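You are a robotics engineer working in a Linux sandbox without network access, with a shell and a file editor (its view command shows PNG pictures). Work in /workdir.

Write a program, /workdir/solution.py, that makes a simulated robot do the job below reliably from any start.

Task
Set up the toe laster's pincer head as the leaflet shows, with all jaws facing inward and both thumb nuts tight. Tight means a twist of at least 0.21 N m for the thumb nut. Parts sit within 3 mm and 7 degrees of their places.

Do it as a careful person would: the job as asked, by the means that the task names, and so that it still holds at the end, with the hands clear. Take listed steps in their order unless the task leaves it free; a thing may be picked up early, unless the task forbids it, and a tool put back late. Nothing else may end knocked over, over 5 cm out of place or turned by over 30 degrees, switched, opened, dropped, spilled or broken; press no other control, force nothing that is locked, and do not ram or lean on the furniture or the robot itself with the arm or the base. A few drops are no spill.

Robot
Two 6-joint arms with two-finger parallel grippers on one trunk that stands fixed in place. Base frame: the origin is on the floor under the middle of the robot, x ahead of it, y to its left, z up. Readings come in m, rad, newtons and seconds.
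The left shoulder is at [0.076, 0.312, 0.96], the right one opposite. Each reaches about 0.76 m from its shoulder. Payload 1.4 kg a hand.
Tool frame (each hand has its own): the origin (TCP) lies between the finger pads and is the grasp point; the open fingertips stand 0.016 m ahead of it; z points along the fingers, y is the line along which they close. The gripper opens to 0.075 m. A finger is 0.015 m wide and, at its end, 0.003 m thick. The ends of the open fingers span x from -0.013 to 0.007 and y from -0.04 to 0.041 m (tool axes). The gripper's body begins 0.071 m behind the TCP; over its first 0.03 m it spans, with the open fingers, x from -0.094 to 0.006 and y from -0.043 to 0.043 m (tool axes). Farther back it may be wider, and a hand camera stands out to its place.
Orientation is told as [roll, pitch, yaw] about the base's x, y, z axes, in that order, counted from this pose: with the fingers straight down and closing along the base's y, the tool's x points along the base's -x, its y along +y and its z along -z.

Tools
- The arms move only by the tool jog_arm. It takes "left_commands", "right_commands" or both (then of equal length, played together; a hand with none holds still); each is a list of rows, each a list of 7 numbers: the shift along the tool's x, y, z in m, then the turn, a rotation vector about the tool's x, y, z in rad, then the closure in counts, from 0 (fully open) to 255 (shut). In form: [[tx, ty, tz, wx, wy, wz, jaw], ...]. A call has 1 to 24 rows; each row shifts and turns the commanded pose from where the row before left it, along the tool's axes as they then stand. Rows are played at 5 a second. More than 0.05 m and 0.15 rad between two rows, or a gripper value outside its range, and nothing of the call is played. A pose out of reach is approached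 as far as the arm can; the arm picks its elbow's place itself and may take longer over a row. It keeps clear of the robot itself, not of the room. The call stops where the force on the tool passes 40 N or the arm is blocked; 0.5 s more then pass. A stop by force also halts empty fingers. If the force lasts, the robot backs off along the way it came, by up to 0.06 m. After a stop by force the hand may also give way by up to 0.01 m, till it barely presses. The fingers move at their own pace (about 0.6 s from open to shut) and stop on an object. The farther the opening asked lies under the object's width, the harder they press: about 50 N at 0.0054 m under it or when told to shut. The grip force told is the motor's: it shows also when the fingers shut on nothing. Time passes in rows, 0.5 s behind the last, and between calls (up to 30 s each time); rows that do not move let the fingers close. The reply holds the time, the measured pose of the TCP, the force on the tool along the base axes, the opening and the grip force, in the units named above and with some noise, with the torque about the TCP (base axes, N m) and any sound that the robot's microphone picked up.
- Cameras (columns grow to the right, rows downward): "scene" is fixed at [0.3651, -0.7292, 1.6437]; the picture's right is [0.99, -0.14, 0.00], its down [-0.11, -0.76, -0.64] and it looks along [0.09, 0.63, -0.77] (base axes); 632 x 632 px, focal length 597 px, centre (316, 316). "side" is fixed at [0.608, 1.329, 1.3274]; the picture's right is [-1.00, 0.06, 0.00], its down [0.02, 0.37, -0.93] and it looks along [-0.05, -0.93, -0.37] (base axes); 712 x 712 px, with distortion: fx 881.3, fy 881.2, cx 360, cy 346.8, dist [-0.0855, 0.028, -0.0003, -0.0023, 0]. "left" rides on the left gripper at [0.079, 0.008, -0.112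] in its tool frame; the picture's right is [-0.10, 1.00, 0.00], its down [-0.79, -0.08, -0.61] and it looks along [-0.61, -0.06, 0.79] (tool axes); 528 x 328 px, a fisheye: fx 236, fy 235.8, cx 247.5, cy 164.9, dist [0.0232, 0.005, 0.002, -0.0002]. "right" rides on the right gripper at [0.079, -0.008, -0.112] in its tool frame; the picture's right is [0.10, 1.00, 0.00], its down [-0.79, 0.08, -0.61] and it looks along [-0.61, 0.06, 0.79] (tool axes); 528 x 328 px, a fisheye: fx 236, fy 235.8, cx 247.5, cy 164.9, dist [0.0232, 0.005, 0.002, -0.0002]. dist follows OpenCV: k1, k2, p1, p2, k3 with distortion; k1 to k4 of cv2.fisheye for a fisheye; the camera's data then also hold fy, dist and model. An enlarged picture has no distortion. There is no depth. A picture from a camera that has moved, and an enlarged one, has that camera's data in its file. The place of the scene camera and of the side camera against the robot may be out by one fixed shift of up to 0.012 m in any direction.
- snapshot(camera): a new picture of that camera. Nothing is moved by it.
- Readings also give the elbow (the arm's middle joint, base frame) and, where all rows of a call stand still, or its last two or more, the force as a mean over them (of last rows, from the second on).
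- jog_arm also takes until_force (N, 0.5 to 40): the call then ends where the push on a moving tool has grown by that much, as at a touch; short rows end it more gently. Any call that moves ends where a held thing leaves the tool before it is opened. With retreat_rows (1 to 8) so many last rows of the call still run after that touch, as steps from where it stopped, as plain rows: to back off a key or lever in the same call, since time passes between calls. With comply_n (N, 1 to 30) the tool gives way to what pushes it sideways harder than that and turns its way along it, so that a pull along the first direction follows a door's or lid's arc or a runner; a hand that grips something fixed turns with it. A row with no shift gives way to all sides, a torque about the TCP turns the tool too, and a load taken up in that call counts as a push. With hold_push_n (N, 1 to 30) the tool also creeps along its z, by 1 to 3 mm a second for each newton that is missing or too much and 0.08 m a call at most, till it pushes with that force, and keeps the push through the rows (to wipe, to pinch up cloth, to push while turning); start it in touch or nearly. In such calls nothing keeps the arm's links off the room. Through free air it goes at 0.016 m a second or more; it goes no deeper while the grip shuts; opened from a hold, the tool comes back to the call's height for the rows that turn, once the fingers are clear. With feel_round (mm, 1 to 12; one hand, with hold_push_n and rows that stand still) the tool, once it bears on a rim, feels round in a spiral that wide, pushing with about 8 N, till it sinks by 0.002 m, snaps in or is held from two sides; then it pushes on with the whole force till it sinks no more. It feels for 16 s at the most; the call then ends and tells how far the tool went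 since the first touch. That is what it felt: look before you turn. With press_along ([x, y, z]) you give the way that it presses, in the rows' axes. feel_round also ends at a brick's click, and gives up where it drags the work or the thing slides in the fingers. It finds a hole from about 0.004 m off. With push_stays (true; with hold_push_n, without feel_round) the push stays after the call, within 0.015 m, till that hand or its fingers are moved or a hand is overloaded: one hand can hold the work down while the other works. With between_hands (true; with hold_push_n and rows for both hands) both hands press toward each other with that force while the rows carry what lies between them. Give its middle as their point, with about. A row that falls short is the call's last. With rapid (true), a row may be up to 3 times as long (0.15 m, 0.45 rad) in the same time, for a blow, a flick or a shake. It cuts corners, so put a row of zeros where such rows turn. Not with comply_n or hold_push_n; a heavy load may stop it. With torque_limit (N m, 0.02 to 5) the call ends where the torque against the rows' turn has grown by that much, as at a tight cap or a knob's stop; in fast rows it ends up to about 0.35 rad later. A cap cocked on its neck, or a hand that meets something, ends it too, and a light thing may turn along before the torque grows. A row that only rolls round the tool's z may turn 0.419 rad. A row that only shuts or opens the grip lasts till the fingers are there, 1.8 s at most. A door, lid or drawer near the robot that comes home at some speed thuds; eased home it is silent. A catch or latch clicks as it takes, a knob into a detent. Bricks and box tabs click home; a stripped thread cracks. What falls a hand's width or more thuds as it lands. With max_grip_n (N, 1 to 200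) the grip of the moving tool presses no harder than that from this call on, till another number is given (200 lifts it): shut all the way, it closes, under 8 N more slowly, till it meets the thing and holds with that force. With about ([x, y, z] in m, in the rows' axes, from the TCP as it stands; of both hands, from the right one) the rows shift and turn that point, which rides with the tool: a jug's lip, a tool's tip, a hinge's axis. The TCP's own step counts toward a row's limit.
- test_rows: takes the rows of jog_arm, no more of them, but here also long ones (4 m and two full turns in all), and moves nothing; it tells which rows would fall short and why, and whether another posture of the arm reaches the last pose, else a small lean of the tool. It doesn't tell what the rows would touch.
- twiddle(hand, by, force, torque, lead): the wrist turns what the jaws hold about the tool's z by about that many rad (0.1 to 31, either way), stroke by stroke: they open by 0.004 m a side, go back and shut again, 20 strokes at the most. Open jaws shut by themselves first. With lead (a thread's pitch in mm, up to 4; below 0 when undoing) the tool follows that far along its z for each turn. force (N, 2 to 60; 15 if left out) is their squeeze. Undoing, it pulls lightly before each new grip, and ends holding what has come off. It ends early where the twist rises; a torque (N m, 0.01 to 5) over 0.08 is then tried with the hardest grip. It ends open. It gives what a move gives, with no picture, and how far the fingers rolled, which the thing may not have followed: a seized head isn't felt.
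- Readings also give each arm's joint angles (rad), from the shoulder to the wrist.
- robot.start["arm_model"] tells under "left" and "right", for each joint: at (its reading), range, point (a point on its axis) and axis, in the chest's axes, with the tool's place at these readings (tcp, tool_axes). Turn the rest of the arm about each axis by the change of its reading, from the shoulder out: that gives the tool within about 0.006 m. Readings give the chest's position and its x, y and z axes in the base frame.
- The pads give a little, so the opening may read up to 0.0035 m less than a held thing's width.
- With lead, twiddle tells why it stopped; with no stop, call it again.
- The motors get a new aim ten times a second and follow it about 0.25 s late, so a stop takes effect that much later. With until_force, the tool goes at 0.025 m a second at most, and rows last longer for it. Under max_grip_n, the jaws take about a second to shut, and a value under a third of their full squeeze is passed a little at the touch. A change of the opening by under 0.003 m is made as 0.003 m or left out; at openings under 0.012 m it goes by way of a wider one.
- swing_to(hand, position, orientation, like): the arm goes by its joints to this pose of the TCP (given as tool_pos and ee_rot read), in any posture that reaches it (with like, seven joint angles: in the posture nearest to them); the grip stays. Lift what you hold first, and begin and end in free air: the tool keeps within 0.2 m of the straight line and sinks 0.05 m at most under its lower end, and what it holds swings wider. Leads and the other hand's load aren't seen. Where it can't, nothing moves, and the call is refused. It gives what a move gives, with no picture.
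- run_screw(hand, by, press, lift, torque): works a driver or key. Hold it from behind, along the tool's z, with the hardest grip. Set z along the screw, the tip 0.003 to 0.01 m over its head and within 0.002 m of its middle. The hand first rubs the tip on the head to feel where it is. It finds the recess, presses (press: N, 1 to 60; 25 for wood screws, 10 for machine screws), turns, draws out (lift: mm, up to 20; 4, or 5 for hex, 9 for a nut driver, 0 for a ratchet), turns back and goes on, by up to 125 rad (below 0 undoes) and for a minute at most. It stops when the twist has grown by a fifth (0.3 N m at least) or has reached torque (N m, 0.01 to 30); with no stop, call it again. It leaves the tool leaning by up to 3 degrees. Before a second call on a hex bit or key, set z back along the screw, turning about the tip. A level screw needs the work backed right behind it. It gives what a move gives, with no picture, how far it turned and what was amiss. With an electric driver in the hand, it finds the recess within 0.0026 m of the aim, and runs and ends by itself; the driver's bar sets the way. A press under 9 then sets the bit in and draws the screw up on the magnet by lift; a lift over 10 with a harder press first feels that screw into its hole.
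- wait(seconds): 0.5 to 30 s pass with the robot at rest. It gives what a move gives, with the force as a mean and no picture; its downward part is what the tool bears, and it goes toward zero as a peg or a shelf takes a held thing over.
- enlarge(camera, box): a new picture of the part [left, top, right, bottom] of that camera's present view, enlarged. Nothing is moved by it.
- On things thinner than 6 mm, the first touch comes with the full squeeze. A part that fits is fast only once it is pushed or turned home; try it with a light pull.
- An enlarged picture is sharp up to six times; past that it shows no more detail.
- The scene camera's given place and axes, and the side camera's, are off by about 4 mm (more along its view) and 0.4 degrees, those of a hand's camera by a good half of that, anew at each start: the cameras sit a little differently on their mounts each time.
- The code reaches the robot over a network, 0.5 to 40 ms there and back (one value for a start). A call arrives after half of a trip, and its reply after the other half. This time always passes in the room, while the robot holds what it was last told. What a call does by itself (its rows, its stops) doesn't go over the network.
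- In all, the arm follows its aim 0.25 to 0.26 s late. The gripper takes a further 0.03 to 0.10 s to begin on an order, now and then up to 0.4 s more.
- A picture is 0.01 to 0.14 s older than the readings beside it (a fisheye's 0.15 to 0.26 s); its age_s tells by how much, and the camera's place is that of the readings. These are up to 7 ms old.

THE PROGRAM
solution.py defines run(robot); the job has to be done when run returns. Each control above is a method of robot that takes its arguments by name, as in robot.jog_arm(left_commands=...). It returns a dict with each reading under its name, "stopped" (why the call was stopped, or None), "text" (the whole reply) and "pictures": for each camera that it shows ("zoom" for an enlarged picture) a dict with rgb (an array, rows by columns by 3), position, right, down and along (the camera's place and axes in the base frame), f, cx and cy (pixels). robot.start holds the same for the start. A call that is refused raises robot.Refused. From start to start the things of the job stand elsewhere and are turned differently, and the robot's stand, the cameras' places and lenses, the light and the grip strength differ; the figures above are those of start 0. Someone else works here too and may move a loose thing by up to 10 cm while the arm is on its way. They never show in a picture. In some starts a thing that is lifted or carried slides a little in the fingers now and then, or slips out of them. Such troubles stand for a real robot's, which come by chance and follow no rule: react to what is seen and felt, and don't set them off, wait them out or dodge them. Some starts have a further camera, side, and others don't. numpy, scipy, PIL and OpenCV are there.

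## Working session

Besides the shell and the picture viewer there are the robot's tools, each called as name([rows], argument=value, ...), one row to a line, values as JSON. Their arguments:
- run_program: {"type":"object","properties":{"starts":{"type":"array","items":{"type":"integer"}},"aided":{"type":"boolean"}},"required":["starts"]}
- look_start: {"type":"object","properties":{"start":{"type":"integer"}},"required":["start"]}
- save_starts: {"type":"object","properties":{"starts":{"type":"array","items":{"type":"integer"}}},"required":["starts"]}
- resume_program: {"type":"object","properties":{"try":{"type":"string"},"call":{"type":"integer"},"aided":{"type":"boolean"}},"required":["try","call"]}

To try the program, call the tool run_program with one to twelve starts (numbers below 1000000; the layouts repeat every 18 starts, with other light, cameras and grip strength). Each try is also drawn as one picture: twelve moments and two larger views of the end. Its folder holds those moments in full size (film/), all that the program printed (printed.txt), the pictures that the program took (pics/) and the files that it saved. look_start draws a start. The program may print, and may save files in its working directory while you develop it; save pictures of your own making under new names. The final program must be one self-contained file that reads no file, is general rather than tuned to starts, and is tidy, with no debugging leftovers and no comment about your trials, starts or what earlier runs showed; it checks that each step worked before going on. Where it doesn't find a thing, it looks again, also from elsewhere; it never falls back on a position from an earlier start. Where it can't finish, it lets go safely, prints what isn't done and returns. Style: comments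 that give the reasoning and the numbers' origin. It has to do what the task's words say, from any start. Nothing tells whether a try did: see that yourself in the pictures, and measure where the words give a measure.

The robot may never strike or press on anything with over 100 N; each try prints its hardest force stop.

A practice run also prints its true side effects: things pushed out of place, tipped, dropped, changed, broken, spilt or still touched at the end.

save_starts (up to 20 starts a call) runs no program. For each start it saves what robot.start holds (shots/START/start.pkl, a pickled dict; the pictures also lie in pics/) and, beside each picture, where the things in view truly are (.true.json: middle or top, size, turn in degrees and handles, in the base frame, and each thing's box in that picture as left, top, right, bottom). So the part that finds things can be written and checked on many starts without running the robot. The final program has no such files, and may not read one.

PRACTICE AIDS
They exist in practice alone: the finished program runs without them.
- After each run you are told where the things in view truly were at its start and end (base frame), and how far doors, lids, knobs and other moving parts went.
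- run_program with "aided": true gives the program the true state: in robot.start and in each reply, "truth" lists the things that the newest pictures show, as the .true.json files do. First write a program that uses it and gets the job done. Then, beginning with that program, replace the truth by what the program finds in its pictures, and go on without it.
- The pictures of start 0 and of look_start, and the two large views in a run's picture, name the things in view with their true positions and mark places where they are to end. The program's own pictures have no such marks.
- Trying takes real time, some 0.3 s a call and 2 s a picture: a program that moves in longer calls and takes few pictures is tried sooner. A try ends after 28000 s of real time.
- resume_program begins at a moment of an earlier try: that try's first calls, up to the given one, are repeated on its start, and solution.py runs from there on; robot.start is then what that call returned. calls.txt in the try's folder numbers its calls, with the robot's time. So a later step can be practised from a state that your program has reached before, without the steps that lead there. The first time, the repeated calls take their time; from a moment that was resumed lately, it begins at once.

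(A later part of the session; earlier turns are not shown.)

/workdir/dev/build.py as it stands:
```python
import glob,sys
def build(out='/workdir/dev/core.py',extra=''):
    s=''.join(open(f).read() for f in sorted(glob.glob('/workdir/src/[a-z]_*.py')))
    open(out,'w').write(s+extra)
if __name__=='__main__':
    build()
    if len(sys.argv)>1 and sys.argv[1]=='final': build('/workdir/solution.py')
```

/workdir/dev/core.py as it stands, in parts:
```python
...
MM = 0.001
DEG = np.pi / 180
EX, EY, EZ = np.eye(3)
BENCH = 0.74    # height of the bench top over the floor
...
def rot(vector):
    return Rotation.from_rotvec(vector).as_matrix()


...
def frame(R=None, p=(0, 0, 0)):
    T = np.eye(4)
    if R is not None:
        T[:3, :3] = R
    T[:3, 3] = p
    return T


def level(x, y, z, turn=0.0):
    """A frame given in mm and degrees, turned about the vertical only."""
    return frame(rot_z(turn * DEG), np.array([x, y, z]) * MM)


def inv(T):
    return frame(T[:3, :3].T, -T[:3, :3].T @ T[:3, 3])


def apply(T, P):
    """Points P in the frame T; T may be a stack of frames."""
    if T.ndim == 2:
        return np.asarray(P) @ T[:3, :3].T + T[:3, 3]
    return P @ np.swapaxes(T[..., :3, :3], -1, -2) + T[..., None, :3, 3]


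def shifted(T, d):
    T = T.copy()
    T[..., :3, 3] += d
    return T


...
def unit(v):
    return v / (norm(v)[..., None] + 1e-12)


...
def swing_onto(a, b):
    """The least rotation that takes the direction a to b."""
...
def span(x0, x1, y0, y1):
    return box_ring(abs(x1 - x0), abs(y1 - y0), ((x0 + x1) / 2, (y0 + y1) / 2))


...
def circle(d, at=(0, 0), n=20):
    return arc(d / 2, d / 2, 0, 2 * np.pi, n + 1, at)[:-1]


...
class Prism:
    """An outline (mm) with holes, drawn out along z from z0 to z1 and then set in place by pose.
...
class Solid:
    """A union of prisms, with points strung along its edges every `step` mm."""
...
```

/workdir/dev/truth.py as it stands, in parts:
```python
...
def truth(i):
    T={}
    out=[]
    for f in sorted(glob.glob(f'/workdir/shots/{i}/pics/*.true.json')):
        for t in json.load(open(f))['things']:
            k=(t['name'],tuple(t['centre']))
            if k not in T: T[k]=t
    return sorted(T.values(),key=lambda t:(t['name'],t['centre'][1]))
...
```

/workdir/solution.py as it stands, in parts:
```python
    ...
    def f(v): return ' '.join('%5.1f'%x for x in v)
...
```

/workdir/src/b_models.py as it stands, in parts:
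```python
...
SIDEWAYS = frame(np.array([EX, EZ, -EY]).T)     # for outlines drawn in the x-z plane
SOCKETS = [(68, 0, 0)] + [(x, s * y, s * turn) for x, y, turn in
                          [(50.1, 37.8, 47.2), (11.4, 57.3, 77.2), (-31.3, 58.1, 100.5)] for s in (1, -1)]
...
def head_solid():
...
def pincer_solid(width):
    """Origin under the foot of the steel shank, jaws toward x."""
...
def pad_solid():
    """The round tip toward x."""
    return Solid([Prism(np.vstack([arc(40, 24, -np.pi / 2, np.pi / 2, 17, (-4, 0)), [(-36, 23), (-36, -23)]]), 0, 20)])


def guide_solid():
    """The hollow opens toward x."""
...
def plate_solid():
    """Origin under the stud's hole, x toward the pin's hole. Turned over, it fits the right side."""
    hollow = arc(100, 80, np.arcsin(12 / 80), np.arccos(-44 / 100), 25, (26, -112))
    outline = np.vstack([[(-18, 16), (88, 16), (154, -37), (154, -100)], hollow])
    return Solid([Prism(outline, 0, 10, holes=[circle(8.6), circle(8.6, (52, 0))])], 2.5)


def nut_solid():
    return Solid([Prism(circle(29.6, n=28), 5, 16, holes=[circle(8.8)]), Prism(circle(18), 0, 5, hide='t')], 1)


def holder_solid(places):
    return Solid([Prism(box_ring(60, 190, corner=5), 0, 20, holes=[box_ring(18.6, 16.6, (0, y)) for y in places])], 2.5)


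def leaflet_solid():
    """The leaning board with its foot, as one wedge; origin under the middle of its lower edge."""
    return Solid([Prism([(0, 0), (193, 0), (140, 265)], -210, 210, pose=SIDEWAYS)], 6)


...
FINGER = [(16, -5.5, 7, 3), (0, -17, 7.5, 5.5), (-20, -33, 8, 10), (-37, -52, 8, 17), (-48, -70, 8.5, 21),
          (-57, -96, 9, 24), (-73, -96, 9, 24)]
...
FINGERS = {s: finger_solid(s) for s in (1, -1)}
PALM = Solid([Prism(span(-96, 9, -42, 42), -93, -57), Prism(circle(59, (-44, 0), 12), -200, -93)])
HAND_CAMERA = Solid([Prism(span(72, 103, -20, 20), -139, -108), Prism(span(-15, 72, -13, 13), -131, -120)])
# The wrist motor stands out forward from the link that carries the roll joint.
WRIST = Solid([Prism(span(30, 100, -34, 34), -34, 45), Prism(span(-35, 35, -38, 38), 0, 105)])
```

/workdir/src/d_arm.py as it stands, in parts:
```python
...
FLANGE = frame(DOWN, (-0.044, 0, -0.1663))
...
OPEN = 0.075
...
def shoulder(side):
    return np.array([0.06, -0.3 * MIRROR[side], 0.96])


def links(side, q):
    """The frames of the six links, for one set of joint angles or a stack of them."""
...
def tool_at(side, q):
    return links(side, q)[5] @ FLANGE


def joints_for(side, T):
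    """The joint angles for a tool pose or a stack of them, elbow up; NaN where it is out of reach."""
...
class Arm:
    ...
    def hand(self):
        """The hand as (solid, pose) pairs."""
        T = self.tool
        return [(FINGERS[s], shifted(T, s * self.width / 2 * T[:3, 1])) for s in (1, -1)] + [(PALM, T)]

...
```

```bash
cd /workdir; cat src/d_arm.py
```

```text
# ================================================================ the arms
# Link lengths and joint ranges are those of robot.start["arm_model"]. The left arm's first and last
# two joints count the other way round.

MIRROR = {'left': -1, 'right': 1}
LOW = np.array([-2.583, -1.536, 0.035, -1.536, 0.035, -2.059])
HIGH = np.array([3.019, 2.059, 3.054, 1.536, 3.107, 2.059])
DOWN = np.diag([-1.0, 1, -1])       # the tool's axes at roll, pitch and yaw zero
FLANGE = frame(DOWN, (-0.044, 0, -0.1663))
AXES = [2, 1, 1, 1, 0, 2]
LINKS = np.array([[0, 0, 0], [0.02, 0, 0], [0, 0, 0.264], [0.245, 0, 0.06], [0, 0, -0.074], [0, 0, 0]])
ZERO = np.array([0, 0, 1, 1, 1, 0]) * np.pi / 2
# Rough masses (kg) and their places on the links: they only shape the sag, whose size is measured.
MASSES = [(0, (0, 0, 0)), (1.0, (0, 0, 0.15)), (0.8, (0.12, 0, 0.05)), (0.45, (0.04, 0, -0.06)),
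          (0.35, (0, 0, -0.03)), (0.6, (0, 0, -0.075))]
OPEN = 0.075


def senses(side):
    return np.array([MIRROR[side], 1, 1, 1, -MIRROR[side], -MIRROR[side]])


def shoulder(side):
    return np.array([0.06, -0.3 * MIRROR[side], 0.96])


def links(side, q):
    """The frames of the six links, for one set of joint angles or a stack of them."""
    angle = (np.asarray(q) - ZERO) * senses(side)
    T, frames = frame(None, shoulder(side)), []
    for j, axis in enumerate(AXES):
        a, b = (axis + 1) % 3, (axis + 2) % 3
        step = np.tile(frame(None, LINKS[j]), angle.shape[:-1] + (1, 1))
        step[..., a, a] = step[..., b, b] = np.cos(angle[..., j])
        step[..., b, a] = np.sin(angle[..., j])
        step[..., a, b] = -step[..., b, a]
        T = T @ step
        frames.append(T)
    return frames


def tool_at(side, q):
    return links(side, q)[5] @ FLANGE


def joints_for(side, T):
    """The joint angles for a tool pose or a stack of them, elbow up; NaN where it is out of reach."""
    R = T[..., :3, :3]
    wrist = T[..., :3, 3] - R @ np.array([0.044, 0, 0.1663]) - shoulder(side)
    swing = np.arctan2(wrist[..., 1], wrist[..., 0])
    c, s = np.cos(swing)[..., None], np.sin(swing)[..., None]
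    M = R @ DOWN
    row0, row1 = c * M[..., 0, :] + s * M[..., 1, :], c * M[..., 1, :] - s * M[..., 0, :]
    pitch, lean = np.arctan2(row0[..., 2], M[..., 2, 2]), -np.arcsin(row1[..., 2].clip(-1, 1))
    out = norm(wrist[..., :2]) - 0.02 + 0.074 * np.sin(pitch)
    up = wrist[..., 2] + 0.074 * np.cos(pitch)
    upper, fore, crank = 0.264, np.hypot(0.245, 0.06), np.arctan2(0.06, 0.245)
    cos = (out ** 2 + up ** 2 - upper ** 2 - fore ** 2) / (2 * upper * fore)
    bend = np.arccos(np.where(np.abs(cos) <= 1, cos, np.nan))
    lift = np.arctan2(out, up) - np.arctan2(fore * np.sin(bend), upper + fore * np.cos(bend))
    angle = np.stack([swing, lift, bend + crank - np.pi / 2, pitch - lift - bend - crank + np.pi / 2, lean,
                      np.arctan2(row1[..., 0], row1[..., 1])], -1)
    return angle * senses(side) + ZERO


def joint_axes(side, frames):
    return [sense * T[..., :3, axis] for sense, T, axis in zip(senses(side), frames, AXES)]


def jacobian(side, q, point):
    frames = links(side, q)
    p = apply(frames[5] @ FLANGE, point)
    return np.array([np.r_[np.cross(a, p - T[:3, 3]), a] for a, T in zip(joint_axes(side, frames), frames)]).T


def gravity_torques(side, q):
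    frames = links(side, q)
    moment, mass, torques = 0, 0, []
    for T, axis, (m, at) in list(zip(frames, joint_axes(side, frames), MASSES))[::-1]:
        moment, mass = moment + m * (T @ np.r_[at, 1])[..., :3], mass + m
        arm = moment - mass * T[..., :3, 3]
        torques.append(9.81 * (arm[..., 0] * axis[..., 1] - arm[..., 1] * axis[..., 0]))
    return np.stack(torques[::-1], -1)


class Arm:
    """One arm. Callers speak of where the tool truly is; this class knows how far the readings are out.

    errors, six of each: the joints' offsets, their sag per N m, their gear play, and the nudge of the
    camera on its mount. Their spread (SPREAD) is what the robot's description allows for."""

    USUAL = np.r_[np.zeros(6), np.array([0, 0.07, 0.17, 0.2, 0.2, 0, 0.12, 0.02, 0, 0.02, 0.04, 0.02]) * DEG, np.zeros(6)]
    SPREAD = np.r_[np.full(6, 3 * DEG), np.array([0.01, 0.06, 0.1, 0.2, 0.4, 0.01, 0.05, 0.03, 0.01, 0.03, 0.04, 0.04]) * DEG,
                   np.full(3, 3 * MM), np.full(3, 0.3 * DEG)]

    def __init__(self, robot, side):
        self.robot, self.side = robot, side
        self.errors = self.USUAL.copy()
        self.drift = np.zeros(6)        # the way each joint last went, -1 to 1: the side its play lies on
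        self.q = None
        self.note(robot.start)
        self.aim = self.q.copy()        # the joint angles of the commanded pose
        self.lost = True                # the commanded pose is not known for sure
        self.jaw = 0
        # How far friction leaves each joint behind its aim, going down and going up; learnt on the way.
        self.lag = np.array([[4, 14, 7, 10, 8, 7]] * 2) * 0.001
        self.lens = robot.start['pictures'][side]
        self.mount = inv(tool_at(side, self.q)) @ told_pose(self.lens)

    # ---- where it is

    def note(self, reply):
        q = np.delete(np.array(reply[self.side + '_joint angles'], float), 2)    # the third reading is a dummy
        if self.q is not None:
            self.drift = np.clip(self.drift + (q - self.q) / 0.0025, -1, 1)
        self.q, self.reply = q, reply
        self.width = reply[self.side + '_gripper_width']
        return reply

    def bent(self, q, drift, errors=None):
        """What has to be added to the readings q to get the true joint angles."""
        e = self.errors if errors is None else errors
        return e[:6] + e[6:12] * gravity_torques(self.side, q) - e[12:18] * drift

    @property
    def joints(self):
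        return self.q + self.bent(self.q, self.drift)

    @property
    def tool(self):
        return tool_at(self.side, self.joints)

    def camera_on_tool(self, errors=None):
        return nudged(self.mount, (self.errors if errors is None else errors)[18:])

    def slack(self, joints):
        """How far (rad) a posture is from the nearest joint stop or from a straight elbow; < 0 if beyond."""
        q = joints - self.errors[:6]
        room = np.minimum(np.minimum(q - LOW, HIGH - q).min(-1), np.minimum(q, joints)[..., 2] - 0.42)
        return np.nan_to_num(room, nan=-1)

    def solve(self, T, slack=0.03):
        joints = joints_for(self.side, T)
        return joints if np.all(self.slack(joints) > slack) else None

    # ---- looking

    def look(self, point, radius):
        """An enlarged picture of what lies within `radius` of the point, or None if that is out of view."""
        camera, lens = self.tool @ self.camera_on_tool(), self.lens
        c = apply(inv(camera), point)
        if c[2] < 0.3 * norm(c):
            return None
        off_axis = np.arccos(c[2] / norm(c))
        u, v = [lens['cx'], lens['cy']] + lens['f'] * off_axis * (1 + lens['dist'][0] * off_axis ** 2) * unit(c[:2])
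        half = max(lens['f'] * np.arctan(radius / norm(c)), 28)
        h, w = lens['rgb'].shape[:2]
        if not (0 < u < w and 0 < v < h):
            return None
        box = [int(max(u - half, 0)), int(max(v - half, 0)), int(min(u + half, w)), int(min(v + half, h))]
        view = View(self.robot.enlarge(camera=self.side, box=box)['pictures']['zoom'], camera)
        view.camera = self
        return view

    def hand(self):
        """The hand as (solid, pose) pairs."""
        T = self.tool
        return [(FINGERS[s], shifted(T, s * self.width / 2 * T[:3, 1])) for s in (1, -1)] + [(PALM, T)]

    # ---- moving

    def send(self, rows, **options):
        for k in range(0, len(rows), 24):
            reply = self.note(self.robot.jog_arm(**{self.side + '_commands': rows[k:k + 24]}, **options))
            if reply['stopped']:
                self.aim, self.lost = self.q.copy(), True
                return False
        return True

    def play(self, aims, rest=1, **options):
        """Commands these joint angles one a row, and then `rest` rows for the arm to come to rest."""
        rows, T = [], tool_at(self.side, self.aim)
        for aim in np.clip(aims, LOW + 0.003, HIGH - 0.003):
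            whole = gap(tool_at(self.side, aim), T)
            # A row may be 0.05 m and 0.15 rad long.
            n = int(max(norm(whole[:3]) / 0.045, norm(whole[3:]) / 0.135)) + 1
            for following in tool_at(self.side, np.linspace(self.aim, aim, n + 1)[1:]):
                rows.append([*map(float, gap(inv(T) @ following, np.eye(4))), self.jaw])
                T = following
            self.aim = aim
        return self.send(rows + [[0] * 6 + [self.jaw]] * rest, **options)

    def take_bearings(self):
        """Rows only add to the commanded pose, and a stop changes that; a swing to where the tool
        already is sets it anew."""
        if self.lost:
            T = tool_at(self.side, self.q)
            turn = Rotation.from_matrix(T[:3, :3] @ DOWN).as_euler('xyz')
            try:
                aim = self.q.copy()
                self.note(self.robot.swing_to(hand=self.side, position=T[:3, 3].tolist(), orientation=turn.tolist(),
                                              like=np.insert(self.q, 2, 0).tolist()))
                self.aim, self.lost = aim, False
            except self.robot.Refused:
                pass

    def follow(self, path, pace=0.03, rest=1, **options):
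        """Goes through these true postures at up to `pace` m a row, easing in and out. Each joint's aim
        runs ahead by its lag, so that friction does not bend the path."""
        path = np.vstack([self.joints, path])
        path = np.vstack([path[:1]] + [np.linspace(a, b, 6)[1:] for a, b in zip(path, path[1:])])
        tips = tool_at(self.side, path)[:, :3, 3]
        rows = np.r_[0, np.cumsum(np.maximum(norm(np.diff(tips, axis=0)) / pace, norm(np.diff(path, axis=0)) / (4.5 * pace)))]
        n = int(rows[-1] + min(rows[-1], 2)) + 1
        speed = np.minimum(np.minimum(np.arange(n) + 1, n - np.arange(n)), 3)
        at = np.r_[0, np.cumsum(speed)] / speed.sum() * rows[-1]
        path = np.stack([np.interp(at, rows, column) for column in path.T], -1)
        aims, lead, drift = [], self.aim - self.q, self.drift
        for before, joints in zip(path, path[1:]):
            step = joints - before
            lead, drift = np.clip(lead + 8 * step, -self.lag[0], self.lag[1]), np.clip(drift + step / 0.0015, -1, 1)
            aims.append(joints - self.bent(joints - self.errors[:6], drift) + lead)
        start = self.q
        done = self.play(aims, rest, **options)
        way = np.sign(path[-1] - path[max(-4, -len(path))])
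        self.learn_lag(way * (way * (self.q - start) > 0.02) * done)
        return done

    def learn_lag(self, way):
        for j in np.flatnonzero(way):
            behind = way[j] * (self.aim[j] - self.q[j])
            if -0.01 < behind < 0.03:
                k = int(way[j] > 0)
                self.lag[k, j] = max(0.001, 0.75 * self.lag[k, j] + 0.25 * behind)

    def line(self, goal, pace=0.012, **options):
        """Goes straight to the pose; False if that is out of reach or the arm was stopped."""
        T = self.tool
        whole = gap(goal, T)
        n = int(max(norm(whole[:3]) / 0.008, norm(whole[3:]) / 0.05)) + 1
        path = self.solve(np.array([nudged(T, whole * (k + 1) / n) for k in range(n)]), -0.01)
        return path is not None and self.follow(path, pace, **options)

    def inch(self, miss, point, care=(1, 1, 1), rest=0):
        """One small step to take out the miss (a nudge at that point of the tool). Each joint that has to
        break loose lands some 2 mrad off, so only those that do more good than that are moved.
        care: the weight of a mm along x, y and z; a degree counts as a mm and a half."""
        W = np.r_[np.divide(care, MM), np.full(3, 1.5 / DEG)]
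        J, miss = W[:, None] * jacobian(self.side, self.joints, point), W * miss
        best = (np.inf, None)
        for choice in range(1, 64):
            free = (choice >> np.arange(6)) % 2 == 1
            step = np.zeros(6)
            step[free] = np.linalg.solve(J[:, free].T @ J[:, free] + np.eye(free.sum()) / 0.05 ** 2, J[:, free].T @ miss)
            cost = norm(J @ step - miss) ** 2 + (J[:, free] ** 2).sum() * 0.0015 ** 2
            if cost < best[0]:
                best = (cost, step)
        step, way = best[1], np.sign(best[1])
        lead, lag = self.aim - self.q, np.where(way > 0, self.lag[1], self.lag[0])
        play = self.errors[12:18] * (way - self.drift) * (way != 0)
        lead = np.where(way != 0, way * np.maximum(0.8 * lag, way * lead), np.clip(lead, -0.4 * self.lag[0], 0.4 * self.lag[1]))
        return self.play([self.q + step + play + lead], rest)

    def settle(self, goal, point=(0, 0, 0), within=0.7, care=(1, 1, 0.6), tries=8):
        """Inches on till that point of the tool is within so many mm of where the goal has it."""
        for _ in range(tries):
            miss = gap(goal, self.tool, point)
            if norm(miss[:3] * care) < within * MM and norm(miss[3:]) < max(within, 0.7) * DEG:
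                return True
            if not self.inch(miss, point, care):
                break
        return False

    def rest(self):
        self.note(self.robot.wait(seconds=0.5))

    def open_to(self, width, **options):
        self.jaw = int(np.clip(round(255 * (1 - width / OPEN)), 0, 255))
        return self.send([[0] * 6 + [self.jaw]] * 2, **options)


class Gauge:
    """Works out the head's place and both arms' errors from all the hand cameras' sightings of the head."""

    def __init__(self, arms, head):
        self.arms, self.head = arms, head
        self.sightings = {arm: [] for arm in arms}
        self.mounts = {}

    def add(self, arm, view, fit, middle):
        # The fit's own scatter, plus what the error model leaves over: 0.6 mm and 0.1 degrees.
        scatter = np.linalg.inv(fit.weight + leeway(50, 20)) + np.linalg.inv(leeway(0.6, 0.1))
        self.sightings[arm].append((arm.q, arm.drift, inv(view.pose) @ fit.pose, np.linalg.cholesky(np.linalg.inv(scatter)).T))
        self.middle = middle

    def head_by(self, arm, q, drift, seen, errors):
        return tool_at(arm.side, q + arm.bent(q, drift, errors)) @ arm.camera_on_tool(errors) @ seen

    def solve(self):
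        stacks = {arm: [np.array(c) for c in zip(*rows)] for arm, rows in self.sightings.items() if rows}

        def misfits(x):
            head, out = frame(rot_z(x[2]), (x[0], x[1], BENCH)), []
            for arm, errors in zip(self.arms, x[3:].reshape(2, -1)):
                out.append((errors - Arm.USUAL) / Arm.SPREAD)
                if arm in self.mounts:
                    out.append((errors[18:21] - self.mounts[arm]) / (0.4 * MM))
                if arm in stacks:
                    q, drift, seen, root = stacks[arm]
                    T = self.head_by(arm, q, drift, seen, errors)
                    turn = Rotation.from_matrix(T[:, :3, :3] @ head[:3, :3].T).as_rotvec()
                    miss = np.c_[apply(T, self.middle[None])[:, 0] - apply(head, self.middle), turn]
                    out.append((root @ miss[..., None]).ravel())
            return np.concatenate(out)

        x = np.r_[self.head[:2, 3], heading(self.head), self.arms[0].errors, self.arms[1].errors]
        x = least_squares(misfits, x, x_scale=0.01, loss='soft_l1', f_scale=2, max_nfev=12).x
        self.head = frame(rot_z(x[2]), (x[0], x[1], BENCH))
        for arm, errors in zip(self.arms, x[3:].reshape(2, -1)):
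            arm.errors = errors
```

View /workdir/start0/pics/000_scene.png

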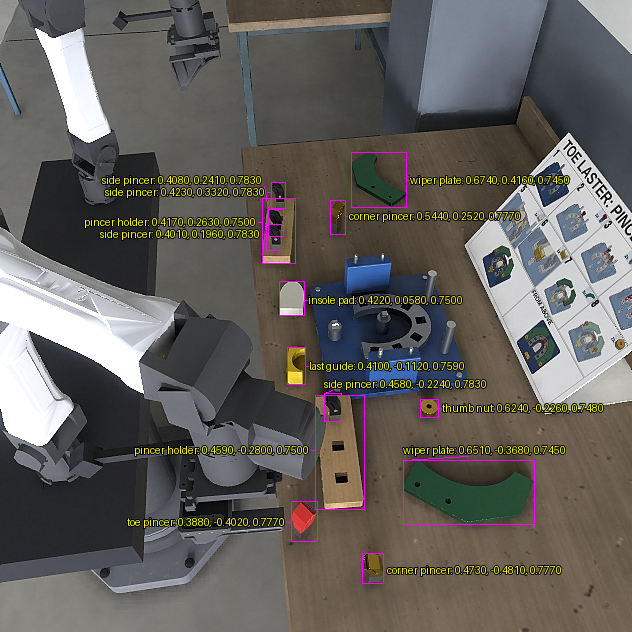

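```bash
cd /workdir; python3 - <<'E'
import re
s=open('src/b_models.py').read()
s=s.replace("(193, 0), (140, 265)","(193, 0), (153, 265)")
s=s.replace('''WRIST = Solid([Prism(span(30, 100, -34, 34), -34, 45), Prism(span(-35, 35, -38, 38), 0, 105)])
''','''WRIST = Solid([Prism(span(30, 100, -34, 34), -34, 45), Prism(span(-35, 35, -38, 38), 0, 105)])
FOREARM = Solid([Prism([(-45, -40), (45, -40), (280, 20), (280, 100), (20, 100)], -45, 45, pose=SIDEWAYS)])
UPPER_ARM = Solid([Prism(span(-50, 50, -55, 55), -45, 305)])
# Base frame: the plate that carries both arms, and their two feet.
TRUNK = Solid([Prism(span(-83, 156, -420, 420), 790, 856)] + [Prism(circle(120, (60, y)), 856, 1000) for y in (300, -300)])
''')
open('src/b_models.py','w').write(s)
s=open('src/d_arm.py').read()
s=s.replace('''    def hand(self):
        """The hand as (solid, pose) pairs."""
        T = self.tool
        return [(FINGERS[s], shifted(T, s * self.width / 2 * T[:3, 1])) for s in (1, -1)] + [(PALM, T)]
''','''    def hand(self):
        """The hand as (solid, pose) pairs."""
        T = self.tool
        return [(FINGERS[s], shifted(T, s * self.width / 2 * T[:3, 1])) for s in (1, -1)] + [(PALM, T)]

    def body(self):
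        frames = links(self.side, self.joints)
        return self.hand() + [(HAND_CAMERA, self.tool), (WRIST, frames[4]), (FOREARM, frames[2]), (UPPER_ARM, frames[1])]
''')
s=s.replace('''        self.jaw = 0
''','''        self.jaw = 0
        self.load = self.grip = None    # the thing in the hand, and its pose in the tool frame
        self.bench_colour = None
''')
open('src/d_arm.py','w').write(s)
E
cat > src/e_kit.py <<'E'


# ================================================================ kinds of things

def ramp(x, zero, one):
    return np.clip((x - zero) / (one - zero), 0, 1)


# How much a pixel has a thing's colour, told against the bench so that a camera's cast drops out:
# a is the logarithm of red over green, b of green over blue, and light of the brightness.
COLOURS = {
    'red': lambda a, b, light: ramp(a, 0.2, 0.45) * ramp(b, 0.25, 0.05),
    'yellow': lambda a, b, light: ramp(b, 0.15, 0.4) * ramp(a, -0.4, -0.25),
    'green': lambda a, b, light: ramp(a, -0.2, -0.35) * ramp(b, -0.25, -0.1),
    'cream': lambda a, b, light: ramp(light, 0.1, 0.3) * ramp(a, 0, -0.06) * ramp(b - 1.7 * a, -0.05, 0.05),
    'wood': lambda a, b, light: ramp(light, -0.1, 0.15) * ramp(b, 0, 0.08) * ramp(b, 0.45, 0.3) * ramp(a, -0.1, 0),
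    'black': lambda a, b, light: ramp(light, -0.15, -0.5) * ramp(b, -0.04, -0.14) * ramp(a + b, -0.8, -0.6),
    'white': lambda a, b, light: ramp(light, 0.1, 0.4) * ramp(b, -0.03, -0.12),
    'blue': lambda a, b, light: ramp(a + b, -0.6, -0.9) * ramp(b, -0.3, -0.5),
}


class Kind:
    """pinches: where two opposite faces can be gripped, as (middle, axis, width in mm, dislike).
    turns: in how many turns about its z it looks and fits alike."""

    def __init__(self, name, solid, colour, pinches=(), turns=1):
        self.name, self.solid, self.colour = name, solid, colour
        self.alike = np.array([level(0, 0, 0, 360 * k / turns) for k in range(turns)])
        self.grips = Grips(solid, pinches) if pinches else None
        self.rests = resting_poses(solid) if pinches else [np.eye(4)]


def resting_poses(solid):
    """The ways a solid can lie on a level top at height zero, upright first."""
    weight = solid.skin(2).mean(0)
    hull, poses, downs = ConvexHull(solid.corners), [np.eye(4)], [-EZ]
    planes = hull.equations
    for plane in planes[np.argsort(-(planes[:, :3] @ weight + planes[:, 3]))]:
        foot = weight - (plane[:3] @ weight + plane[3]) * plane[:3]
        if (planes[:, :3] @ foot + planes[:, 3]).max() < 1e-6 and (np.array(downs) @ plane[:3]).max() < np.cos(40 * DEG):
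            downs.append(plane[:3])
            R = swing_onto(plane[:3], -EZ)
            poses.append(frame(R, [*(-R @ weight)[:2], -plane[3]]))
    return poses


class Grips:
    """All the ways to hold a solid: the tool's pose in its frame, the opening, and a dislike."""

    def __init__(self, solid, pinches):
        skin, rows = solid.skin(2), []
        heights, backs = np.array(FINGER)[::-1, :2].T * MM
        for middle, axis, width, dislike in pinches:
            middle, axis = np.array(middle) * MM, unit(np.array(axis, float))
            down = unit(axis[2] * axis - EZ) if abs(axis[2]) < 0.9 else EX
            for y in (axis, -axis):
                for pitch in np.arange(0, 360, 10) * DEG:
                    R = rot(y * pitch) @ np.array([np.cross(y, down), y, down]).T
                    # The nearer to the fingertips (16 mm ahead of the TCP), the less of the pads bears.
                    for ahead, shallow in ((2, 0), (8, 0.25), (13, 0.7)):
                        T = frame(R, middle - R @ np.array([-1, 0, ahead]) * MM)
                        px, py, pz = apply(inv(T), skin).T
                        between = (pz < 18 * MM) & (px < 10 * MM) & (px > np.interp(pz, heights, backs) - 2 * MM)
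                        palm = (pz < -50 * MM) & (px < 14 * MM) & (px > -101 * MM) & (abs(py) < 47 * MM)
                        camera = (pz < -100 * MM) & (px < 110 * MM) & (abs(py) < 26 * MM)
                        if abs(py[between]).max() < (width / 2 + 1.5) * MM and not (palm | camera).any():
                            rows.append((T, width * MM, dislike + shallow))
        self.poses, self.widths, self.dislikes = (np.array(column) for column in zip(*rows))


def pincer_kind(name, width, colour):
    lean = 21.5 * DEG   # the mean of the jaws' front and back faces
    return Kind(name, pincer_solid(width), colour,
                [((5, 0, 59), EY, width, 0), ((0, 0, 38), EY, 16, 0.3), ((0, 0, 38), EX, 17.6, 0.4),
                 ((3.7, 0, 57), (np.cos(lean), 0, -np.sin(lean)), 17.5, 0.8)])


HEAD = Kind('head', head_solid(), 'blue')
LEAFLET = Kind('leaflet', leaflet_solid(), 'white')
TOE = pincer_kind('toe pincer', 26, 'red')
CORNER = pincer_kind('corner pincer', 20, 'yellow')
SIDE = pincer_kind('side pincer', 16, 'black')
PAD = Kind('insole pad', pad_solid(), 'cream', [((-14, 0, 11), EY, 47.5, 0), ((0, 0, 10), EZ, 20, 0)])
GUIDE = Kind('last guide', guide_solid(), 'yellow',
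             [((-2, 0, 24), EY, 54, 0), ((0, 0, 13), EX, 28, 0.2), ((0, 0, 10), EZ, 20, 0.5)])
PLATE = Kind('wiper plate', plate_solid(), 'green',
             [((26, -8, 5.5), EY, 48, 0), ((112.5, -35.9, 5.5), (0.626, 0.78, 0), 50.3, 0.2)])
NUT = Kind('thumb nut', nut_solid(), 'yellow', [((0, 0, 10.5), EY, 29.6, 0)], turns=24)
HOLDER_SOCKETS = {Kind('pincer holder', holder_solid(places), 'wood', turns=2): places
                  for places in ((-55, 0, 55), (-69, -23, 23, 69))}
IN_HOLDER = 6       # mm from the bench to the foot of a pincer in a holder


class Seat:
    """A part's place in the head's frame, and how far (mm) it goes down there once it has entered."""

    def __init__(self, kind, pose, depth):
        self.kind, self.pose, self.depth = kind, pose, depth * MM
        self.thing = None


def leaflet_steps():
    pincers = [Seat(kind, level(x, y, 12, turn + 180), 18)
               for kind, (x, y, turn) in zip([TOE] + [CORNER] * 2 + [SIDE] * 4, SOCKETS)]
    turned_over = frame(np.diag([1.0, -1, -1]), (0, 0, 10 * MM))
    return (pincers + [Seat(PAD, level(-4, 0, 50), 12.6), Seat(GUIDE, level(-95, 0, 40), 12.6),
                       Seat(PLATE, level(-38, 112, 88), 19), Seat(PLATE, level(-38, -112, 88) @ turned_over, 19)]
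            + [Seat(NUT, level(-38, y, 98), 9) for y in (112, -112)])


class Thing:
    def __init__(self, kind, pose):
        self.kind, self.pose = kind, pose
        self.seated = False

    @property
    def middle(self):
        return apply(self.pose, self.kind.solid.middle)
E
cat > src/f_plan.py <<'E'


# ================================================================ planning

class Relief:
    """The heights of all that stands on the bench, on a 2 mm grid. What is clear of it is also free
    to rise straight up."""

    CELL, ORIGIN, SHAPE = 2 * MM, np.array([-0.2, -1.0]), (700, 1000)
    # Margins beside and above things, in mm: three for work among the parts, and one for travel.
    TIGHT, FAIR, AMPLE, TRAVEL = (2, 1.2), (4, 2), (8, 2.5), (16, 14)

    def __init__(self, solids, floor=BENCH):
        self.heights = np.full(self.SHAPE, floor, np.float32)
        for solid, T in [(TRUNK, np.eye(4))] + solids:
            P = apply(T, solid.skin(1.5 if solid.radius < 0.22 else 2.5))
            np.maximum.at(self.heights.ravel(), self.cells(P), P[:, 2].astype(np.float32))
        self.swollen = {}

    def cells(self, P):
        i = ((P[..., 0] - self.ORIGIN[0]) / self.CELL).astype(np.int32).clip(0, self.SHAPE[0] - 1)
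        j = ((P[..., 1] - self.ORIGIN[1]) / self.CELL).astype(np.int32).clip(0, self.SHAPE[1] - 1)
        return i * self.SHAPE[1] + j

    def clear(self, P, margin):
        """Are all the points (along the last axis but one) that far from everything?"""
        if margin not in self.swollen:
            disc = cv2.getStructuringElement(cv2.MORPH_ELLIPSE, (margin[0] + 1,) * 2)
            self.swollen[margin] = cv2.dilate(self.heights, disc).ravel() + margin[1] * MM
        return (P[..., 2] > self.swollen[margin][self.cells(P)]).all(-1)


def swollen_skin(solid, step, by):
    return np.vstack([P + by * MM * np.sign(P - P.mean(0)) for P in (p.skin(step * MM) for p in solid.prisms)])


# The arm as points: dense at the fingertips, sparse and with some mm to spare farther up.
FINGER_POINTS = np.vstack([p.skin(step * MM) for p, step in zip(FINGERS[1].prisms, (4, 5, 8, 11, 14, 20))])
HAND_POINTS = np.vstack([swollen_skin(PALM, 16, 3), swollen_skin(HAND_CAMERA, 10, 3)])
WRIST_POINTS, FOREARM_POINTS = swollen_skin(WRIST, 25, 6), swollen_skin(FOREARM, 45, 6)


def arm_points(arm, joints, opening, load=None):
    """For a stack of postures: points all over the arm and on its load (points in the tool frame)."""
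    frames = links(arm.side, joints)
    T = frames[5] @ FLANGE
    aside = np.reshape(opening, (-1, 1, 1)) / 2 * T[:, None, :3, 1]
    parts = [apply(T, FINGER_POINTS) + aside, apply(T, FINGER_POINTS * [1, -1, 1]) - aside, apply(T, HAND_POINTS),
             apply(frames[4], WRIST_POINTS), apply(frames[2], FOREARM_POINTS)]
    return np.concatenate(parts + ([] if load is None else [apply(T, load)]), 1)


def backed(T, by):
    """The tool pose drawn back along its fingers."""
    return shifted(T, -by * T[..., :3, 2])


APPROACH = 0.045        # the fingers come in along their length from this far off
LIFT = 0.03             # a part rises by this much before it goes sideways: sockets are 18 mm deep
TO_PICK, TO_LET_GO = 0.011, 0.007    # how much wider than the part the fingers stand


def grip_costs(arm, kind, pose, relief, spare, among=None):
    """What each grip costs on a thing at that pose, with the fingers `spare` wider than it (inf where it
    can't be done), and the pose it is best taken at among those that are alike."""
    grips = kind.grips
    tools = (pose @ kind.alike)[:, None] @ grips.poses
    costs = np.full(tools.shape[:2], np.inf)
    possible = tools[..., 2, 2] < -0.25
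    k = np.nonzero(possible if among is None else possible & among)
    ways = [tools[k], backed(tools[k], APPROACH / 3), backed(tools[k], APPROACH), shifted(tools[k], LIFT * EZ)]
    joints = joints_for(arm.side, np.array(ways))
    slack = arm.slack(joints).min(0, initial=9)
    tilt = np.arccos(-ways[0][:, 2, 2].clip(-1, 1))
    cost = grips.dislikes[k[1]] + 0.6 * (tilt / (45 * DEG)) ** 2 + 1.2 * ramp(slack, 0.35, 0.05) ** 2
    opening = np.minimum(grips.widths[k[1]] + spare, OPEN)
    for some in np.array_split(np.flatnonzero(slack > 0.06), len(slack) // 300 + 1):
        # Most grips that fail do so at the fingertips, on the bench; that is quickly told.
        some = some[apply(ways[0][some], FINGER_POINTS[:40])[..., 2].min(1, initial=9) > BENCH - 0.02]
        P = np.concatenate([arm_points(arm, q[some], opening[some]) for q in joints[:3]], 1)
        for margin, extra in ((Relief.TIGHT, 1.5), (Relief.FAIR, 0.5), (Relief.AMPLE, 0)):
            ok = relief.clear(P, margin)
            some, P = some[ok], P[ok]
            costs[k[0][some], k[1][some]] = cost[some] + extra
    return costs.min(0), (pose @ kind.alike)[costs.argmin(0)]


class Move:
    """One pick and place: the thing, taken as lying at `start`, goes to `end` in that grip."""

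    def __init__(self, cost, arm, thing, grip, start, end, last):
        self.cost, self.arm, self.thing, self.start, self.end, self.last = cost, arm, thing, start, end, last
        self.grip, self.width = thing.kind.grips.poses[grip], thing.kind.grips.widths[grip]


STOP_COST = 3.0         # a stop on the bench is worth as much as a grip that is poor in every way


def plan(arms, thing, goal, relief, stops=(), shunned=0):
    """The first move of the cheapest way to the goal, by up to three of the stops; None if there is none."""
    kind, count = thing.kind, len(thing.kind.grips.poses)

    def both_arms(pose, spare, among=None):
        found = [grip_costs(arm, kind, pose, relief, spare, None if among is None else among[n * count:(n + 1) * count])
                 for n, arm in enumerate(arms)]
        return np.concatenate([f[0] for f in found]), np.concatenate([f[1] for f in found])

    first, starts = both_arms(thing.pose, TO_PICK)
    first = first + shunned
    last, ends = both_arms(goal, TO_LET_GO)
    last = 1.5 * last       # the seat is where precision counts
    options = [(first + last, ends, True)]
    if len(stops) and np.isfinite(first).any() and np.isfinite(last).any():
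        for among in (np.isfinite(first) | np.isfinite(last), None):
            at, poses = map(np.array, zip(*[both_arms(stop, TO_PICK, among) for stop in stops]))
            onward = (at + last).min(1)
            for _ in range(2):
                onward = np.minimum(onward, STOP_COST + (at + (at + onward[:, None]).min(0)).min(1))
            options += [(first + at[n] + STOP_COST + onward[n], poses[n], False) for n in range(len(stops))]
            if min(option[0].min() for option in options) < np.inf:
                break
    costs, poses, is_last = min(options, key=lambda option: option[0].min())
    g = costs.argmin()
    return Move(costs[g], arms[g // count], thing, g % count, starts[g], poses[g], is_last) if costs[g] < np.inf else None


def between(a, b, step=0.03):
    return np.linspace(a, b, int(abs(b - a).max() / step) + 2)


def route(arm, goal, relief):
    """Postures that lead to the goal: up out of the clutter, across with room to spare, and down."""
    load = None if arm.load is None else apply(arm.grip, arm.load.kind.solid.skin(7))

    def free(joints, margin):
        return relief.clear(arm_points(arm, joints, arm.width, load), margin)

    def ways_out(joints):
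        T, ways = tool_at(arm.side, joints), []
        inward = unit((shoulder(arm.side) - T[:3, 3]) * [1, 1, 0])
        steps = np.arange(0, 0.24, 0.012)
        # Straight up is safe by the relief's nature. At full stretch the arm has to draw in or tip up instead.
        paths = [joints_for(arm.side, np.array([shifted(T, h * d) for h in steps]))
                 for d in (EZ, unit(EZ + 0.5 * inward), unit(EZ + 1.5 * inward), -T[:3, 2])]
        paths.append(joints - np.outer(steps / 0.5, np.eye(6)[1]))
        for n, path in enumerate(paths):
            path = path[:np.argmin(np.r_[True, arm.slack(path[1:]) > 0.02, False])]
            if n:
                path = path[:np.argmin(np.r_[True, free(path, Relief.FAIR)[1:], False])]
            ways += [(steps[k] + 0.03 * (n > 0), path[:k + 1]) for k in np.flatnonzero(free(path, Relief.TRAVEL))[::2]]
        return ways

    pairs = sorted(((a[0] + b[0], a[1], b[1]) for a in ways_out(arm.joints) for b in ways_out(goal)), key=lambda p: p[0])
    for tucked in (False, True):
        for _, up, down in pairs[:30] + pairs[30::len(pairs) // 60 + 1]:
            corners = [up[-1], down[-1]]
            if tucked:
                corners[1:1] = [np.r_[q[0], TUCKED[1:4], q[4:]] for q in corners]
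            across = np.vstack([between(a, b) for a, b in zip(corners, corners[1:])])
            if free(across[len(across) // 2][None], Relief.TRAVEL)[0] and free(across, Relief.TRAVEL).all():
                return np.vstack([up, across, down[::-1]])
    return None


# The posture the arms start in, swung outward: high, drawn in, and out of the cameras' way.
TUCKED = np.array([-1.15, 0.09, 1.645, 1.4, np.pi / 2, 0])
E
python3 - <<'E'
s=open('/workdir/src/f_plan.py').read()
s=s.replace('''    pairs = sorted(((a[0] + b[0], a[1], b[1]) for a in ways_out(arm.joints) for b in ways_out(goal)), key=lambda p: p[0])
''','''    ups, downs = ways_out(arm.joints), ways_out(goal)
    pairs = sorted(((a[0] + b[0], a[1], b[1]) for a in ups for b in downs), key=lambda pair: pair[0])
''')
s=s.replace('''        # Most grips that fail do so at the fingertips, on the bench; that is quickly told.
        some = some[apply(ways[0][some], FINGER_POINTS[:40])[..., 2].min(1, initial=9) > BENCH - 0.02]
''','')
open('/workdir/src/f_plan.py','w').write(s)
E
cd dev; python3 build.py; export OMP_NUM_THREADS=1 OPENBLAS_NUM_THREADS=1; python3 - <<'E'
import time;t=time.time()
from util import *
print(time.time()-t)
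for k in (TOE,CORNER,SIDE,PAD,GUIDE,PLATE,NUT): print(k.name,len(k.grips.poses),len(k.rests),[T[2,:3].round(2).tolist() for T in k.rests])
print(len(FINGER_POINTS),len(HAND_POINTS),len(WRIST_POINTS),len(FOREARM_POINTS))
print(pickle.load(open('heads.pkl','rb'))[0])
print(truth(7)[:3])
E
```

```text
1.5942480564117432
toe pincer 371 5 [[0.0, 0.0, 1.0], [1.0, -0.0, 0.0], [-0.99, 0.0, 0.14], [-0.0, -0.99, 0.11], [0.0, 0.99, 0.11]]
corner pincer 369 5 [[0.0, 0.0, 1.0], [-0.0, 1.0, 0.04], [-0.0, -1.0, 0.04], [1.0, -0.0, 0.0], [-0.99, 0.0, 0.14]]
side pincer 565 5 [[0.0, 0.0, 1.0], [-0.0, -1.0, 0.0], [-0.0, 1.0, 0.0], [1.0, -0.0, 0.0], [-0.99, 0.0, 0.14]]
insole pad 432 5 [[0.0, 0.0, 1.0], [0.0, -0.0, -1.0], [-0.06, 1.0, 0.0], [-0.06, -1.0, 0.0], [1.0, 0.0, 0.0]]
last guide 432 6 [[0.0, 0.0, 1.0], [1.0, 0.0, 0.0], [-1.0, -0.0, 0.0], [0.0, -0.0, -1.0], [-0.0, -1.0, 0.0], [0.0, 1.0, 0.0]]
wiper plate 111 5 [[0.0, 0.0, 1.0], [-0.0, -0.0, -1.0], [-0.63, -0.78, 0.0], [0.39, 0.92, 0.0], [1.0, 0.0, 0.0]]
thumb nut 216 9 [[0.0, 0.0, 1.0], [-0.0, -0.0, -1.0], [-0.71, -0.71, 0.0], [-0.99, 0.11, 0.0], [0.11, -0.99, 0.0], [0.85, -0.53, 0.0], [-0.53, 0.85, 0.0], [0.94, 0.33, 0.0], [0.33, 0.94, 0.0]]
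498 554 212 101
[[ 1.     0.002 -0.006  0.595]
 [-0.002  1.    -0.004 -0.048]
 [ 0.006  0.004  1.     0.742]
 [ 0.     0.     0.     1.   ]]
[{'name': 'corner pincer', 'centre': [0.299, -0.454, 0.76], 'size': [0.02, 0.027, 0.074], 'yaw': 166.0, 'tilt': 64, 'foot_top_z': [0.73, 0.79], 'box': [0, 94, 20, 113]}, {'name': 'corner pincer', 'centre': [0.477, 0.107, 0.777], 'size': [0.02, 0.027, 0.074], 'yaw': -45.0, 'tilt': 0, 'foot_top_z': [0.74, 0.814], 'box': [239, 145, 259, 175]}, {'name': 'insole pad', 'centre': [0.584, 0.1, 0.75], 'size': [0.048, 0.072, 0.02], 'yaw': -2.0, 'tilt': 0, 'foot_top_z': [0.74, 0.76], 'box': [231, 180, 266, 202]}]
```

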